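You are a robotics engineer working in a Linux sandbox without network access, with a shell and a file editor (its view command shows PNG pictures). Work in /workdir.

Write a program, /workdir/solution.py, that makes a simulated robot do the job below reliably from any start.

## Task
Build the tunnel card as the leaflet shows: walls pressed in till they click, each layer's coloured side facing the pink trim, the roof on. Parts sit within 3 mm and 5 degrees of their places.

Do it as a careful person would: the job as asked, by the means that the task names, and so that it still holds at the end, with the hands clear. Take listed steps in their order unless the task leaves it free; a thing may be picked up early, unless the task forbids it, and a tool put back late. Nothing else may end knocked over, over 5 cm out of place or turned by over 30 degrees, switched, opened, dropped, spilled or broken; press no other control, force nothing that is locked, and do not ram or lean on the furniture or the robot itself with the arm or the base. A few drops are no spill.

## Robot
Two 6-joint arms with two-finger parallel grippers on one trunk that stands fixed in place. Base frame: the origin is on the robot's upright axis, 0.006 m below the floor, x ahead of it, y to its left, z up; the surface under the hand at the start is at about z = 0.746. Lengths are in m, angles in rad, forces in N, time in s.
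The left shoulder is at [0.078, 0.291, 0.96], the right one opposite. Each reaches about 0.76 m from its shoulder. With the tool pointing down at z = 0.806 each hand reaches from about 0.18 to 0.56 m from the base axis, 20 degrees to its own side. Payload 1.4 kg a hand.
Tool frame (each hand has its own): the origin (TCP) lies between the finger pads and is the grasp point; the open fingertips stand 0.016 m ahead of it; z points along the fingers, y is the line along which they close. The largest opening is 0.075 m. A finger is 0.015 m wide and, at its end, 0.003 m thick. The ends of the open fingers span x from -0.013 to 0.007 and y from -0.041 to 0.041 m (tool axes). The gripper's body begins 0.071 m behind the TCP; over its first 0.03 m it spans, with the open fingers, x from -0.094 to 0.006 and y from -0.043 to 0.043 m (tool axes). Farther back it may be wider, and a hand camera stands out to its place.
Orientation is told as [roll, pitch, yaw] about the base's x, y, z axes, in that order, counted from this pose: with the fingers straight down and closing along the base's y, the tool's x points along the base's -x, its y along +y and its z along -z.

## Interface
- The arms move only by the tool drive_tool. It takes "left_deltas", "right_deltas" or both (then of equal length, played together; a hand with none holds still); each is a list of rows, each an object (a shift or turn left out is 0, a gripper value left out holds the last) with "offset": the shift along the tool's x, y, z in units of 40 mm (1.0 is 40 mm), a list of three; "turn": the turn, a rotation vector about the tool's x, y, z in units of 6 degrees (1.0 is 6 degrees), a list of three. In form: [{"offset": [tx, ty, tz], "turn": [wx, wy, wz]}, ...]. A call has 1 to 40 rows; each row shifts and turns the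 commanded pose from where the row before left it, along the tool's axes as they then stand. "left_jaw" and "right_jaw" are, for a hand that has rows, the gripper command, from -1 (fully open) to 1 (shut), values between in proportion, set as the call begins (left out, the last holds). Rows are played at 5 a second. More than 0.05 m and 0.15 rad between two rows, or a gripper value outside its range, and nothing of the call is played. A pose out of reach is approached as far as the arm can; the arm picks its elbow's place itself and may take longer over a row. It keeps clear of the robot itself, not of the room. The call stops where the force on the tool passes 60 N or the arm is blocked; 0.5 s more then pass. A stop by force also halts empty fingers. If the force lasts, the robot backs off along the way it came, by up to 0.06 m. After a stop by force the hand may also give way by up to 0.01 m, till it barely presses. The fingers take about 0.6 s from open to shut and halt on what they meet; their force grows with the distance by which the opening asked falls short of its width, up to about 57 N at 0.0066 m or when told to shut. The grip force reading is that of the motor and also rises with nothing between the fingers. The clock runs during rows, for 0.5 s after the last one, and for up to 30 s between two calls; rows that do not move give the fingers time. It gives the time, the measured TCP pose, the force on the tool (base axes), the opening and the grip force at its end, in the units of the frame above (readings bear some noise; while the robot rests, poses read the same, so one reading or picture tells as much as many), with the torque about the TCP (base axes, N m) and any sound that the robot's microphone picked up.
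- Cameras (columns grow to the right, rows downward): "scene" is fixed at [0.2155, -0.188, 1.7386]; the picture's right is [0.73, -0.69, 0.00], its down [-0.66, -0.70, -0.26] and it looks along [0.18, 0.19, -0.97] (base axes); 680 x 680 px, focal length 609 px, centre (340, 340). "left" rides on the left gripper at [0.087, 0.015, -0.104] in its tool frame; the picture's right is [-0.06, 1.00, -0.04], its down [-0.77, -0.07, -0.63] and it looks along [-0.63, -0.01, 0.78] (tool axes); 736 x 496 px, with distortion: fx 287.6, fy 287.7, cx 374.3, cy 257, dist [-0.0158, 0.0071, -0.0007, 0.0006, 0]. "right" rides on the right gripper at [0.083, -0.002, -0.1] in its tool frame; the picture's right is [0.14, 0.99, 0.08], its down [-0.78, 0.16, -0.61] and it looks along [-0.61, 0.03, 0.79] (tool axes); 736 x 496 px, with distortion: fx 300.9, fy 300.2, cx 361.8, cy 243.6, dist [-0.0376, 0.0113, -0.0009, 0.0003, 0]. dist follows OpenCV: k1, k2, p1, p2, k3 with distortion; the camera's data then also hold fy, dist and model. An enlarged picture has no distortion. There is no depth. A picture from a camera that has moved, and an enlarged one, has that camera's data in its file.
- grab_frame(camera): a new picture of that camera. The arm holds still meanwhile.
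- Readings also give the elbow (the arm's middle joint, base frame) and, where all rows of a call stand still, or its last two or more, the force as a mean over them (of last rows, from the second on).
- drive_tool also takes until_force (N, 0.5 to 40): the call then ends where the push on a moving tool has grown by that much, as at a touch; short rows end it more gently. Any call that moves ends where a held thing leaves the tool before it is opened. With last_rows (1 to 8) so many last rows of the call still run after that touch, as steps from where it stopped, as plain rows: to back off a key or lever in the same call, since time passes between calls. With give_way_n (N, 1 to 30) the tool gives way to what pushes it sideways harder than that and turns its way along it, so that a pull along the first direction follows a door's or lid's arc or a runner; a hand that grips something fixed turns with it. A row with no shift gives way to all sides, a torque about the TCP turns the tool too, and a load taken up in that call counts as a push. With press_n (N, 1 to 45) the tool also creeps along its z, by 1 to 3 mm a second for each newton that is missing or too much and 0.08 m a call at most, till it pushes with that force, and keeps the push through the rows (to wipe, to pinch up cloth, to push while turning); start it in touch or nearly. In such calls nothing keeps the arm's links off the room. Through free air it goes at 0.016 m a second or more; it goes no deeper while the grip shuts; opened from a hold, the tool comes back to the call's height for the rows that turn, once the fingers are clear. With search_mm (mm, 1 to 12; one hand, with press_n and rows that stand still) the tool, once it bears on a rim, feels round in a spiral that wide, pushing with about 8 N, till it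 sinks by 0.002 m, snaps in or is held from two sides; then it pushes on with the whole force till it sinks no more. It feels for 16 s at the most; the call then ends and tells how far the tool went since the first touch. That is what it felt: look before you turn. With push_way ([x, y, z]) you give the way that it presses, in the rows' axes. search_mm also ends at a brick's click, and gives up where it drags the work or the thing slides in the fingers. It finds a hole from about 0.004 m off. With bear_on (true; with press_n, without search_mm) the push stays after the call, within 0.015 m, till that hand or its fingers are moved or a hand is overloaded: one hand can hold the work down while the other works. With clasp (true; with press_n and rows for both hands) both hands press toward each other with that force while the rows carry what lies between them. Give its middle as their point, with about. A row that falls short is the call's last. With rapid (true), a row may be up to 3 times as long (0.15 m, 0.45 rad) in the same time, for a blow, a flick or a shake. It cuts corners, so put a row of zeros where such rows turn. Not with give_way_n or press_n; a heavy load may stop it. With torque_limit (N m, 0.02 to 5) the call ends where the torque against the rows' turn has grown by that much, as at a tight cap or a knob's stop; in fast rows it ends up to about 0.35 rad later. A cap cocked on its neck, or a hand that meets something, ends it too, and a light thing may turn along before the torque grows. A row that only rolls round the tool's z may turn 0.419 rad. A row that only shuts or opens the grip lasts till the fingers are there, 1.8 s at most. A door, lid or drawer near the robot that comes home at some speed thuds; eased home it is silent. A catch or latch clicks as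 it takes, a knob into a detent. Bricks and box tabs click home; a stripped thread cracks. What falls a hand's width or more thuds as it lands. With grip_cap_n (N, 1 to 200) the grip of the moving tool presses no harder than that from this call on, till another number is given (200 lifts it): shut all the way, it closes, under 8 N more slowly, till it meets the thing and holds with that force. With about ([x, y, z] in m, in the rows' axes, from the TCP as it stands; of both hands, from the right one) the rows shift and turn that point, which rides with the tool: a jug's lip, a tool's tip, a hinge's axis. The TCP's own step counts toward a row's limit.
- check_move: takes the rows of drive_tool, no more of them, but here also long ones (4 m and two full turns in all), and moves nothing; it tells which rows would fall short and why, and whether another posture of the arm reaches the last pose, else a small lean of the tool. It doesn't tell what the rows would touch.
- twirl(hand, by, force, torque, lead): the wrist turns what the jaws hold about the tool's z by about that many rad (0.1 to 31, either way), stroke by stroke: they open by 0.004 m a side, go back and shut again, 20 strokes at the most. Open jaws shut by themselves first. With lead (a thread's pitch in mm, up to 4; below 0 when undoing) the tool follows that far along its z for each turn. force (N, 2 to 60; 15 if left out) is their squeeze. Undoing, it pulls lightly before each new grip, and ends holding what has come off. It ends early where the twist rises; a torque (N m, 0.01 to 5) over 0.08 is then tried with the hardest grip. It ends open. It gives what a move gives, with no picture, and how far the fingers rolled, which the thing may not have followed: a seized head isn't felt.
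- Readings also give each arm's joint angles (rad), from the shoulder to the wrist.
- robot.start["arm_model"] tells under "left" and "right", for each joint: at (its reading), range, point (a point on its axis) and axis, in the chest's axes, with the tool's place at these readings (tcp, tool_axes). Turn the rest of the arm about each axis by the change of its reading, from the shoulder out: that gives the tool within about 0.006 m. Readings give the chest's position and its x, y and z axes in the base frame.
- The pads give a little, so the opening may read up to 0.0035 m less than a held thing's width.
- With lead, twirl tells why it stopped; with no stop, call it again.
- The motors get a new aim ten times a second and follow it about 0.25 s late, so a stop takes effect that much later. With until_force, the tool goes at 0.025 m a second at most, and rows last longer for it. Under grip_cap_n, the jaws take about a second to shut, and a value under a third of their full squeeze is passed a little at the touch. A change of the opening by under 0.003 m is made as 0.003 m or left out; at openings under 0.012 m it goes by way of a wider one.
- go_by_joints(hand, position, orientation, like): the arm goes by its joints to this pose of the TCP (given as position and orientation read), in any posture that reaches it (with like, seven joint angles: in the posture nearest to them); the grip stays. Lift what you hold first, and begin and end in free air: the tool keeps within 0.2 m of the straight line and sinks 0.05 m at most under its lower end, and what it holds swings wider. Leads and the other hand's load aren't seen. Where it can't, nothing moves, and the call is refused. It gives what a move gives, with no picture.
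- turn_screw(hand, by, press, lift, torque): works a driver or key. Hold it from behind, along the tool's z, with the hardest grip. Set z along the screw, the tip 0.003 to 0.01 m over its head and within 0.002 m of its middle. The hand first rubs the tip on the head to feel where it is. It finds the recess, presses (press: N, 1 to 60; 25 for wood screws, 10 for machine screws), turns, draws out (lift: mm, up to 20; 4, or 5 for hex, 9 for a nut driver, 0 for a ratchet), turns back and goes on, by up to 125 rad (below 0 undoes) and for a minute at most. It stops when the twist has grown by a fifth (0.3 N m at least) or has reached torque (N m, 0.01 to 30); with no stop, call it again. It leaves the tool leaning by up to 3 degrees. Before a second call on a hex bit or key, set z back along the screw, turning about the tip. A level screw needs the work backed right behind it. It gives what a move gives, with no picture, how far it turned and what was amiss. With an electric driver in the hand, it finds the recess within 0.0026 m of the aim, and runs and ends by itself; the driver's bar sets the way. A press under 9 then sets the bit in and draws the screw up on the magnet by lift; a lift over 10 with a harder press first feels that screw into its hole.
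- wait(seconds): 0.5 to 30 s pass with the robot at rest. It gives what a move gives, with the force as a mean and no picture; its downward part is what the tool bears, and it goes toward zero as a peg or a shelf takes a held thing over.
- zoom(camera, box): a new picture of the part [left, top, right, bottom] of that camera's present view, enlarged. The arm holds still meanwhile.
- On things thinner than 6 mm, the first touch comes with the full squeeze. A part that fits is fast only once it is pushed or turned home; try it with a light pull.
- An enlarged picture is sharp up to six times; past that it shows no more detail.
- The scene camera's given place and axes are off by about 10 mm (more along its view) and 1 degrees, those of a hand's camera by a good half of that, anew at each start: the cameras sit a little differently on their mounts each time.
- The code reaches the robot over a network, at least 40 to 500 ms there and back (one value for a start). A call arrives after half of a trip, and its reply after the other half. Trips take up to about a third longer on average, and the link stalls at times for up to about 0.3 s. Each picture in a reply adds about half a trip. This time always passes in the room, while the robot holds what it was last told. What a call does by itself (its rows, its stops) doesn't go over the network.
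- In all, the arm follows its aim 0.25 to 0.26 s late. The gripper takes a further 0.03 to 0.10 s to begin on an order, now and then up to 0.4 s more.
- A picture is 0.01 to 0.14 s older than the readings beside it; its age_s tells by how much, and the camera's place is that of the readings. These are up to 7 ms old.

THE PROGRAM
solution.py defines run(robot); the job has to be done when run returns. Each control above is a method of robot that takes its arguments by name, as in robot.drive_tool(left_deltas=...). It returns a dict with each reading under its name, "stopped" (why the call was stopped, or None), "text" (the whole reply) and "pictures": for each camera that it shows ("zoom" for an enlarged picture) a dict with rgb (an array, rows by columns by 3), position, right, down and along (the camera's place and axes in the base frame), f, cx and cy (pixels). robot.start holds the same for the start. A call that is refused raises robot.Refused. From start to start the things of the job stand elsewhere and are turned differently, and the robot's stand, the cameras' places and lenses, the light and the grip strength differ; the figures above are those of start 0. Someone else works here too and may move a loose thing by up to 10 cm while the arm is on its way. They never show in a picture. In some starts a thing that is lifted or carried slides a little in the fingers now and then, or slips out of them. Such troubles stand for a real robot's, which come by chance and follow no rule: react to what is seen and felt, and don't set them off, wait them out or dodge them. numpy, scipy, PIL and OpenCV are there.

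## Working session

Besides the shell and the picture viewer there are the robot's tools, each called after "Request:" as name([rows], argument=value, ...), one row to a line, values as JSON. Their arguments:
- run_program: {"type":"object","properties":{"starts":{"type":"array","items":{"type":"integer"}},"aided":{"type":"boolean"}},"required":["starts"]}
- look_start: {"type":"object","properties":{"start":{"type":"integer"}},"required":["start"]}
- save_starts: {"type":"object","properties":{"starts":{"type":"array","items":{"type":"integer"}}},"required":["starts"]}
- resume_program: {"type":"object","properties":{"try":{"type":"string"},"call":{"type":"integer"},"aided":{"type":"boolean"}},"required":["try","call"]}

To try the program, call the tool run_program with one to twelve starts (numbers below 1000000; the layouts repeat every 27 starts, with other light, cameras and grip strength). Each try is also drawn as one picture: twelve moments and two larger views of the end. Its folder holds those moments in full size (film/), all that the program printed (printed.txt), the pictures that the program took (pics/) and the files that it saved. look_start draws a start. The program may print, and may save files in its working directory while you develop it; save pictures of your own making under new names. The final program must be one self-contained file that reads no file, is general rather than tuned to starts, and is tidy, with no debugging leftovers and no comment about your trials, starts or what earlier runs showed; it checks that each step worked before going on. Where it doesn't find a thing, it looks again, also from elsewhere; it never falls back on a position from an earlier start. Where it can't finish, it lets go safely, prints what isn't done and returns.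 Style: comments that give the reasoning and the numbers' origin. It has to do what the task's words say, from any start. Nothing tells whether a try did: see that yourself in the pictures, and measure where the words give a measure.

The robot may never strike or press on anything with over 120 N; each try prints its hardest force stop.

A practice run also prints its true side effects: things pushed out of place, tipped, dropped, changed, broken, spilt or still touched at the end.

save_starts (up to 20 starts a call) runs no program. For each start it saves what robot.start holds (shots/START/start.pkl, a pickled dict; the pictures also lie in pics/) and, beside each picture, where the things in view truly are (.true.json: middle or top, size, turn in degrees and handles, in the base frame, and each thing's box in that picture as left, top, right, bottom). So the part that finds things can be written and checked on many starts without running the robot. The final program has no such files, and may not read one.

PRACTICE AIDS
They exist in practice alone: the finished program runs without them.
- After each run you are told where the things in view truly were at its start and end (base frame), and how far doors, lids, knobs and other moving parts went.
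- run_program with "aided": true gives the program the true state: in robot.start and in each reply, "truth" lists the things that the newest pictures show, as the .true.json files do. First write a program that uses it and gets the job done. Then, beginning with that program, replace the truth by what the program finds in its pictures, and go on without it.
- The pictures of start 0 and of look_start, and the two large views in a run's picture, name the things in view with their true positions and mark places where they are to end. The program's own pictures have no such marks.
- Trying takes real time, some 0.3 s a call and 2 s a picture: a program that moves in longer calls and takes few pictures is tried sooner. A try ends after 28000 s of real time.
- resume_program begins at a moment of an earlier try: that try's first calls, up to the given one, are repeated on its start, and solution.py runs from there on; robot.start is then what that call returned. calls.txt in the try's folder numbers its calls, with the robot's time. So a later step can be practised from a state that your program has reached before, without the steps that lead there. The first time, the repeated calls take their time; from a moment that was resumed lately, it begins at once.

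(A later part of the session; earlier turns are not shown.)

View /workdir/m.png

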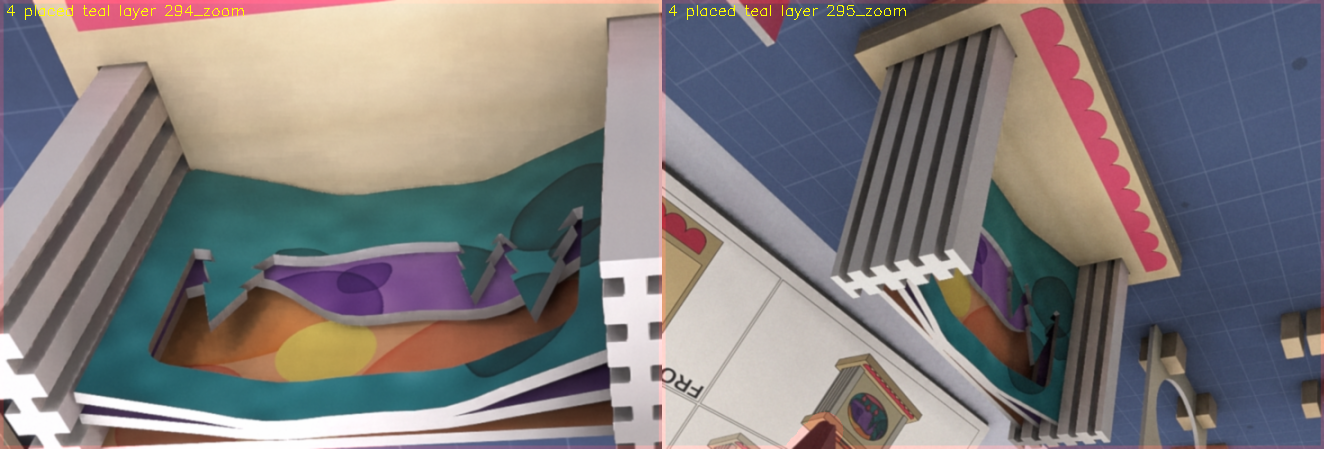

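```bash
cd /workdir && wc -l src/*.py && cat build.py
```

```text
   70 src/a_base.py
   45 src/b_shapes.py
  128 src/c_kit.py
  343 src/d_vision.py
  231 src/e_arm.py
  241 src/f_cell.py
  181 src/g_find.py
  112 src/h_plan.py
  468 src/i_job.py
 1819 total
import sys,re,glob
# build.py final | dev [extra files]
mode=sys.argv[1]; files=sorted(glob.glob('/workdir/src/*.py')); s=''
for f in files:
    s+=open(f).read()
    if f.endswith('a_base.py') and mode!='final': s+=open('/workdir/dev/log.py').read()
if mode=='final': s=''.join(l for l in s.splitlines(True) if not l.rstrip().endswith('# DEV'))
for f in sys.argv[2:]: s+='\n'+open(f).read()
open('/workdir/solution.py' if mode!='lib' else '/workdir/dev/lib.py','w').write(s); compile(s,'solution.py','exec')
```

```bash
cd /workdir && cat src/i_job.py
```

```text
# ---------------------------------------------------------------------------------------------
# Handling the parts
# ---------------------------------------------------------------------------------------------

def pinch_on(arm):
    """The tool's pose on the held part, which can slide and swivel between the pads but stays
    flat against them."""
    meant = arm.held.grasp.T
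    return stepped(meant, step_between(arm.held.T @ meant, arm.tool()) * [1, 0, 1, 0, 1, 0])


def hold(arm, part, grasp):
    """Note that the fingers have shut on the part."""
    arm.held, part.arm, part.grasp = part, arm, grasp
    arm.grip = inverse(pinch_on(arm))
    part.T = arm.tool() @ arm.grip


def gripping(arm):
    """The pads give, so the opening reads up to a millimetre or two less than the part is wide."""
    width = arm.held.grasp.width * arm.cell.scale
    return max(width - 3.5, 0.9) < arm.opening() < width + 2


def check_hold(arm):
    if not gripping(arm):
        raise Trouble(f"the {arm.held.name} is not in the fingers")


def close_in(arm, T):
    """From the approach, bring the open fingers round a thing and shut them."""
    arm.move(shifted(T, 0.6 * (approach(T) - T)[:3, 3]), T, pace=8)
    arm.settle(T)
    if abs(step_between(T, arm.tool())[1]) > 3 or arm.pushed():
        arm.move(approach(T), pace=8)
        raise Trouble(f"the {arm.name} hand does not get to its grasp")
    arm.set_jaws(0)
    LOG('closed', arm.opening(), SIX(inverse(T) @ arm.tool()))  # DEV


def take(cell, part, arm, grasp, P):
    """Take the part, which lies at P, and lift it clear of its stand."""
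    part.T = P
    cell.travel(arm, approach(P @ grasp.T), gape(grasp))
    if not still_there(cell, part, [cell.glance(arm)]):
        raise Trouble(f"the {part.name} has been moved")
    T = part.T @ grasp.T
    close_in(arm, T)
    hold(arm, part, grasp)
    arm.move(shifted(T, LIFT * UP), pace=6)
    # The board is loose, and would be dragged along by a part that has jammed in it.
    if (arm.tool() - T)[2, 3] < LIFT / 2 and cell.state[arm.name + "_force"][2] < -5:
        arm.move(T, pace=6)
        let_go(arm)
        raise Trouble(f"the {part.name} sticks in its stand")
    check_hold(arm)


def draw_nearer(cell, arm):
    """Draw the arm's end of the board nearer by the empty stand of its wall. With 40 mm there,
    no corner of the board goes as far as 5 cm."""
    x, y = WALL_STANDS[cell.arms.index(arm)]
    T = min((pose((x - 13.5, y, 21), pointing(tilt, 0)) for tilt in range(0, 50, 10)),
            key=lambda T: effort(cell, arm, [T, approach(T)], 53) + T[2, 2] * 5)
    park(cell, cell.other(arm))
    cell.travel(arm, approach(T), 53)
    cell.glance(arm)
    close_in(arm, T)
    cell.drawn = True
    # The wrist gives by centimetres before the board slides, so the pull grows bit by bit.
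    for _ in range(15):
        step = step_between(arm.tool(), shifted(T, (-40, 0, 0)))
        if (T - arm.tool())[0, 3] < 36:
            arm.move(stepped(arm.tool(), step * min(12 / np.linalg.norm(step), 1)), pace=5, nudge=True)
            LOG('  draw', SIX(inverse(T) @ arm.tool()), cell.state[arm.name + '_force'], arm.opening())  # DEV
    arm.move(arm.tool(), pace=5)
    arm.set_jaws(53)
    # Till it is seen again, the board is taken to have turned about its other end.
    pivot, turn = pose((0, -y, 0)), UP * (arm.tool() - T)[0, 3] / (2 * y)
    arm.move(shifted(arm.tool(), 30 * UP), shifted(arm.tool(), 60 * UP), pace=8)
    cell.stand = turned(pivot, turn) @ inverse(pivot) @ cell.stand
    look_around(cell)


def let_go(arm):
    """Open a little, draw the fingers off and open wide."""
    part, arm.held = arm.held, None
    arm.set_jaws(min(part.grasp.width + 8, 75))
    arm.move(shifted(arm.tool(), 12 * UP), approach(arm.tool()), pace=8)


def watch(cell, arm, views):
    """Measure in pictures from both hands where the held part and the tunnel are."""
    part, pictures = arm.held, list(views.values())
    check_hold(arm)
    measure_tunnel(cell, pictures)
    pinch, results = pinch_on(arm), []
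    bends = hanging(pinch[:3, 3]) if part.kind == "layer" else rigid
    for mm, degrees, searches in ((4, 2, 5), (7, 4, 5), (14, 10, 10)):
        part.expect(arm.tool() @ inverse(pinch), (mm, 0.5, mm), (0.5, degrees, 0.5), pinch, bends)
        found = locate(part, pictures, cell.bodies(), cell.random, 0.86, searches)
        results.append((found - mm / 200, part.T, part.bend))       # a small slip is likelier
        if best(results)[0] > 0.76:
            break
    _, part.T, part.bend = best(results)
    found = refine(cell, pictures, part)
    for each, view in views.items():
        cell.pin(each, view.T)
    DEV['bend'] = part.bend @ part.bend  # DEV
    # It is the foot that has to go in, so a bent layer is given the pose of its foot.
    left, right = part.bent(np.array([(0, LAYER_WIDTH / 2, 0), (0, -LAYER_WIDTH / 2, 0)]))
    part.expect(part.T @ pose((left + right) / 2, UP * (right - left)[0] / LAYER_WIDTH), 1, 1)
    LOG('watch', part.name, found, SIX(inverse(mouth(cell, part)) @ part.T), 'slid', SIX(inverse(arm.tool() @ arm.grip) @ part.T), 'base', SIX(cell.base.T)[[0, 1, 5]], 'bend', DEV['bend'])  # DEV
    SNAP('watch ' + part.name, pictures, cell.bodies())  # DEV
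    return found > 0.58


def close_ups(cell, part):
    """Enlarged pictures of the part and what is under it, from hands that have moved
    little since they last saw the board."""
    zone = carry(part.T, np.r_[part.shape.hull, part.shape.hull - 22 * UP])
    views = {arm: cell.photograph(arm.name, arm.camera(), zone) for arm in cell.arms}
    for arm, view in views.items():
        view.expect(view.T, 0.7, 0.25)
        found = fit([view], cell.bodies(), [cell.board, cell.base, *cell.built()[:2]], [view])
        # From close by the fit can slip by a groove; then it finds under 0.56 of the edges.
        if found["all"] < 0.6:
            view.T = best([(0.6, view.T), (cell.find_parts(view), view.T)])[1]
        cell.pin(arm, view.T)
    return views


def remeasure_grip(cell, arm, glances=None):
    if not (glances and watch(cell, arm, glances) or watch(cell, arm, close_ups(cell, arm.held))):
        raise Trouble(f"the {arm.held.name} is not to be seen in the fingers")
    arm.grip = inverse(arm.tool()) @ arm.held.T


def hand_over(cell, giver, place, grasp):
    part, taker = giver.held, cell.other(giver)
    cell.travel(giver, place @ inverse(giver.grip))
    view = look_from(cell, taker, carry(place, 50 * UP), 300, 35, -55 * taker.side)
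    remeasure_grip(cell, giver, {taker: view, giver: cell.glance(giver)})
    T = part.T @ grasp.T
    cell.travel(taker, approach(T), gape(grasp))
    cell.glance(taker)
    close_in(taker, T)
    hold(taker, part, grasp)
    check_hold(taker)
    let_go(giver)
    check_hold(taker)
    park(cell, giver)
    return taker


def mouth(cell, part):
    """The pose at which the part's foot is just about to enter its slot, grooves or pockets."""
    return shifted(cell.seat(part), part.rim * UP)


def steer(arm, goal, down, gain, pace=4):
    """Lower the held part, and take away a share of its error beside the goal's upright line.
    Gives its new step from the goal."""
    off = step_between(goal, arm.tool() @ arm.grip)
    off = np.r_[off[:2] * (1 - gain), off[2] - down, off[3:] * (1 - gain)]
    arm.move(stepped(goal, off) @ inverse(arm.grip), pace=pace, nudge=True)
    check_hold(arm)
    return step_between(goal, arm.held.T)


def foot_errors(part, off):
    """How far a small step takes each point of the part's foot."""
    return off[:3] + np.cross(off[3:], part.shape.hull[part.shape.hull[:, 2] == 0])


def entered(cell, part, within=3):
    """Whether all of the part's foot lies below the rim, and in the right opening."""
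    errors = foot_errors(part, step_between(mouth(cell, part), part.T))
    return errors[:, 2].max() < -2 and np.abs(errors[:, :2]).max() < within


def peck(arm, goal):
    """Lower the part in small steps, steering it over its opening. The joints stick and slip by
    about as much as the parts have play, so it may land on the rim. Then it lags behind or,
    if it is a layer, bows and skids aside, and the push is taken off it again."""
    part, waited = arm.held, 0
    off = step_between(goal, part.T)
    aim = off[2]
    while off[2] > (-6 if part.kind == "layer" else -3.5):
        miss = (np.abs(foot_errors(part, off)).max(0)[:2] / part.play).max()
        wait = miss > 1 + max(off[2] - 2, 0) and off[2] > 0.8 and waited < 5
        down = 0 if wait else max(1.6, off[2] - 4)
        off = steer(arm, goal, down, 0.7 if off[2] > 0.3 else 0.2)
        aim, waited = off[2] if off[2] > 1.2 else aim - down, waited + wait
        LOG('  peck', round(aim, 1), off / [1, 1, 1, DEG, DEG, DEG], arm.cell.state[arm.name + '_force'])  # DEV
        if (aim < -3 and off[2] - aim > 3.5) or (off[2] < 0 and abs(off[0]) > 2.3) \
                or arm.cell.state[arm.name + "_force"][2] > 9:
            return arm.move(shifted(goal, (off[2] + 1) * UP) @ inverse(arm.grip), pace=4)


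def thread(cell, arm):
    """Bring the held part over its place and start it in. After a miss it is lifted off again:
    rubbing it about on the rim would only drag the loose base along."""
    part, observer = arm.held, cell.other(arm)

    def over(height):
        return shifted(mouth(cell, part), height * UP) @ inverse(arm.grip)

    for _ in range(3):
        height = next((h for h in (28, 22) if arm.joints_for(over(h))[1] > 3), 16)
        cell.travel(arm, over(height))
        check_hold(arm)
        target = mouth(cell, part)[:3, 3] * [1, 1, 0.8] + 15 * UP
        view = look_from(cell, observer, target, 280, 35, 55 * arm.side)
        remeasure_grip(cell, arm, {observer: view, arm: cell.glance(arm)})
        if np.linalg.norm(step_between(mouth(cell, part), part.T)[:2]) < 15:
            break
        park(cell, observer)
    for attempt in range(12):
        arm.move(over(7), pace=5, nudge=True)
        remeasure_grip(cell, arm)
        # If the pictures mislead by a few tenths, aiming a little beside the mark makes up for it.
        scatter = cell.random.normal(size=6) * min(attempt, 6) * [0.08, 0.08, 0, 0, 0, 0.001]
        peck(arm, stepped(mouth(cell, part), scatter))
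        if entered(cell, part) and watch(cell, arm, close_ups(cell, part)) and entered(cell, part):
            LOG('IN', part.name, attempt)  # DEV
            return
        arm.move(shifted(arm.tool(), 8 * UP), pace=5, nudge=True)
    raise Trouble(f"the {part.name} did not go in")


def press(cell, arm, part, T):
    """With the tool stopped at T, push ever harder: a wall till it clicks (push fits take 38 N at
    most), a layer lightly. If the fingers slide or the part gives way, that is the end of it."""
    force, clicks, strayed = 0, cell.clicks, 0
    while cell.clicks == clicks and force < (45 if part.kind == "wall" else 6) and strayed < 12:
        force += 3
        strayed = arm.bear_down(T, part.T[:3, 3] if arm.held else carry(T, 16 * UP),
                                (force - 1.5, force))
        LOG('  press', force, strayed, cell.state[arm.name + '_force'])  # DEV
    arm.bear_down(T, T[:3, 3], np.linspace(force, 0, 8)[1:])
    part.clicked |= cell.clicks > clicks
    LOG('PRESSED', part.name, force, strayed, cell.clicks - clicks)  # DEV


def push_on_top(cell, arm, part):
    """Press a part that the fingers can't hold well enough with their shut tips."""
    T = part.T @ part.grasp.T
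    while cell.clearance(arm, T, 0) < 0:
        T = shifted(T, UP)
    cell.travel(arm, shifted(T, 12 * UP), 0)
    arm.settle(shifted(T, 3 * UP))
    press(cell, arm, part, shifted(T, (cell.seat(part) - part.T)[2, 3] * UP))
    arm.move(shifted(T, 12 * UP), approach(T), pace=8)


def loosen(cell, arm, part, guide):
    """A layer that has caught and cocked jams like a drawer, and pushing only buckles it. So it is
    taken again, raised a little and set straight; then let go, or first guided past that spot."""
    T = part.T @ part.grasp.T
    cell.travel(arm, approach(T), gape(part.grasp))
    close_in(arm, T)
    hold(arm, part, part.grasp)
    if gripping(arm):
        height = min(step_between(cell.seat(part), part.T)[2], part.rim - 12)
        goal = stepped(shifted(cell.seat(part), height * UP),
                       cell.random.normal(size=6) * [0.3, 0.5, 0, 0.003, 0, 0.003])
        arm.move(shifted(goal, 6 * UP) @ inverse(arm.grip), pace=3, nudge=True)
        steer(arm, goal, 0, 0.7)
        if guide:
            peck(arm, goal)
    LOG('LOOSEN', part.name, SIX(inverse(cell.seat(part)) @ part.T))  # DEV
    let_go(arm)


def bow(cell, part):
    """How far the part's middle stands behind its place."""
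    return carry(inverse(cell.seat(part)) @ part.T, part.bent(np.array([45 * UP])))[0, 0]


def straighten(cell, arm, part):
    """A layer may land bowed towards the one behind. Pulling at it would only drag the base along,
    so a finger is wedged between the two: in near the wall, where there is room, and on to the
    middle. 30 mm from its tip the finger is 2 mm thicker than the gap, for the card springs back."""
    def stroke(tilt):
        finger = pose((-10, 0, 0), pointing(tilt, -90 * arm.side)) @ pose((-5, 0, -16.5))
        return [cell.seat(part) @ shifted(finger, (x, y * arm.side, LAYER_HEIGHT + z))
                for x, y, z in ((4.5, -40, 25), (4.5, -40, 4), (4.5, -40, -5.5),
                                (-1.5, -10, -30 * np.cos(tilt * DEG)), (-1.5, -10, 30))]

    layers = [layer for layer in cell.parts if layer.kind == "layer"]
    above, near, start, end, away = stroke(min(range(0, 61, 10), key=lambda tilt: (
        effort(cell, arm, stroke(tilt), 20, ignore=layers) + tilt / 10)))
    cell.travel(arm, above, 20 * cell.scale)
    arm.move(near, pace=6)
    cell.glance(arm)
    arm.settle(near, 1)
    arm.move(start, pace=3, nudge=True)
    LOG('STROKE', GR(start), arm.opening(), (arm.tool() - start)[:3, 3], cell.state[arm.name + '_force'])  # DEV
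    # A tip that has landed on an edge would drag the tunnel along.
    if (arm.tool() - start)[2, 3] < 3.2 and not arm.pushed():
        arm.move(end, pace=4, nudge=True)
        LOG('WEDGE', (arm.tool() - end)[:3, 3], cell.state[arm.name + '_force'])  # DEV
    arm.move(shifted(arm.tool(), (away - arm.tool())[2, 3] * UP), pace=5, nudge=True)


def face_tunnel(cell):
    for arm in cell.arms:
        park(cell, arm)
    for arm in cell.arms:
        look_from(cell, arm, carry(cell.base.T, 80 * UP), 300, 35, -55 * arm.side)


def find_at_seat(cell, part):
    """Look for a part that was let go, at its seat and all along its way there."""
    glances = [cell.glance(arm) for arm in cell.arms]
    part.T = cell.seat(part)
    measure_tunnel(cell, glances)
    views, bends = [], slotted if part.kind == "layer" else rigid
    for part.T in (cell.seat(part), mouth(cell, part)):
        views += close_ups(cell, part).values()
        results = []
        for height in range(0, part.rim + 4, 8):
            # The less of it is in, the more it can lean. At its seat, fewer of its edges stand out.
            part.expect(shifted(cell.seat(part), height * UP), (0.6, 0.7, 2.5),
                        0.6 + height / part.rim, bends=bends)
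            found = locate(part, views, cell.bodies(), cell.random, 0.85, 2 if height else 4)
            results.append((found + 0.05 * (height == 0), part.T, part.bend))
        part.expect(best(results)[1], 1, 1, bends=bends)
        part.bend = best(results)[2]
        found = refine(cell, views, part)
        LOG('  scan', np.array([r[0] for r in results]))  # DEV
        if found > 0.82:
            break
    LOG('PLACED', part.name, found, SIX(inverse(cell.base.T @ part.place) @ part.T), 'base', SIX(cell.base.T)[[0, 1, 5]], 'bow', carry(inverse(cell.seat(part)) @ part.T, part.bent(np.array([(0, 0, 45.)])))[0, 0])  # DEV
    SNAP('placed ' + part.name, views, cell.bodies())  # DEV
    return found > 0.55


def send_home(cell, part):
    """See that a part that is started in has gone all the way, and help it if it has not."""
    strokes = part.setbacks
    for attempt in range(15):
        seen = find_at_seat(cell, part)
        # A pop does not tell which wall has come unclicked, so both are seen to first.
        if cell.popped:
            for wall in cell.parts[:2]:
                wall.placed = wall.clicked = cell.popped = False
            return face_tunnel(cell)
        if not (seen and entered(cell, part, GROOVE_PITCH / 2)):
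            raise Trouble(f"the {part.name} is not in its place")
        arm, height = part.arm, step_between(cell.seat(part), part.T)[2]
        # Half the 3 mm that are allowed is aimed at, and a little more is settled for later.
        leeway = min(1.5 + 0.15 * attempt, 2.5)
        # A click may go unheard, but it also shows: before it, a wall stands 1.4 mm higher.
        if height < (0.6 if part.kind == "wall" and not part.clicked else leeway):
            part.placed = part.kind != "layer" or strokes > 2 or bow(cell, part) < 2.4 + strokes / 5
            if part.placed:
                return
            straighten(cell, arm, part)
            strokes += 1
        elif part.kind == "roof":
            break
        elif part.kind == "layer" and \
                cell.clearance(arm, part.T @ part.grasp.T, 23, ignore=[part]) > 1:
            loosen(cell, arm, part, guide=attempt % 3 > 0)
        else:
            push_on_top(cell, arm, part)
    raise Trouble(f"the {part.name} does not go home")


def install(cell, part):
    """Take the part from wherever it is now and build it in."""
    held = any(arm.held for arm in cell.arms)
    if not held and (part.kind == "roof" or not entered(cell, part, GROOVE_PITCH / 2)):
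        cost, way, handover = plan(cell, part)
        # So high a cost means that the arm would be within 8 mm of its full stretch.
        if cost > 11 - part.setbacks and part.T[0, 3] > 50 and part.kind != "wall" and not cell.drawn:
            draw_nearer(cell, cell.arms[int(part.T[1, 3] < 0)])
            cost, way, handover = plan(cell, part)
        if way is None:
            raise Trouble(f"the {part.name} can't be taken where it is")
        park(cell, cell.other(way[0]))
        take(cell, part, *way)
        if handover:
            hand_over(cell, part.arm, *handover)
    arm = part.arm
    if arm.held:
        thread(cell, arm)
        # A layer rubs and catches as long as the stiff hand holds it; let go, it slides down.
        if part.kind != "layer":
            press(cell, arm, part, shifted(cell.seat(part), UP) @ inverse(arm.grip))
        let_go(arm)
    send_home(cell, part)


def recover(cell, part):
    """After a mishap: get the hands clear and see where the part is now."""
    part.setbacks += 1
    for arm in cell.arms:
        if arm.held and (arm is not part.arm or not gripping(arm) or entered(cell, part)):
            let_go(arm)
    if any(arm.held for arm in cell.arms):
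        part.arm.move(shifted(part.arm.tool(), 12 * UP), pace=6)
        return park(cell, cell.other(part.arm))
    cell.robot.grab_frame(camera="scene")  # DEV
    if np.linalg.norm(step_between(cell.seat(part), part.T)[:2]) < 20:
        face_tunnel(cell)
        if find_at_seat(cell, part):
            return
    for arm in cell.arms:
        park(cell, arm)
    seek(cell, part)


def set_down(cell, arm):
    """Put the held part on the nearest free spot of the board."""
    part = arm.held
    spots = [shifted(levelled(part.T), (x, y, 4) - part.T[:3, 3] * [1, 1, 0])
             for x, y in product(range(-120, 121, 20), range(-280, 281, 20))]
    for spot in sorted(spots, key=lambda spot: np.linalg.norm((spot - part.T)[:3, 3])):
        T = spot @ inverse(arm.grip)
        if effort(cell, arm, [T], 75, grip=(part, arm.grip)) < 10:
            cell.travel(arm, T)
            arm.move(shifted(T, -4 * UP), pace=2)
            break
    let_go(arm)


def persist(cell, task, *arguments, remedy=None):
    """Do a task, five times at the most, with a remedy after each mishap. Tells whether it worked."""
    for attempt in range(5):
        try:
            if attempt and remedy:
                remedy(cell, *arguments)
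            task(cell, *arguments)
            return True
        except (Trouble, cell.robot.Refused) as trouble:
            LOG('TROUBLE', trouble)  # DEV
            print(f"Setback: {trouble}.")
    return False


def build(cell):
    going = persist(cell, survey)
    # There are eight parts, but the walls come up again whenever one of them has popped out.
    for _ in range(20):
        missing = [part for part in cell.parts if not part.placed]
        going = going and missing and persist(cell, install, missing[0], remedy=recover)
    for arm in sorted(cell.arms, key=lambda arm: arm.held is not None):
        if arm.held and not persist(cell, set_down, arm):
            persist(cell, lambda _: let_go(arm))
        persist(cell, park, arm)
    if missing:
        print("Not built in:", ", ".join(part.name for part in missing))
    else:
        print("The tunnel card is built.")


def run(robot):
    robot = Spy(robot)  # DEV
    cell = Cell(robot)
    DEV['cell'] = cell  # DEV
    try: return build(cell)  # DEV
    except Exception: LOG(traceback.format_exc()); return print(traceback.format_exc()[-200:])  # DEV
    build(cell)
```

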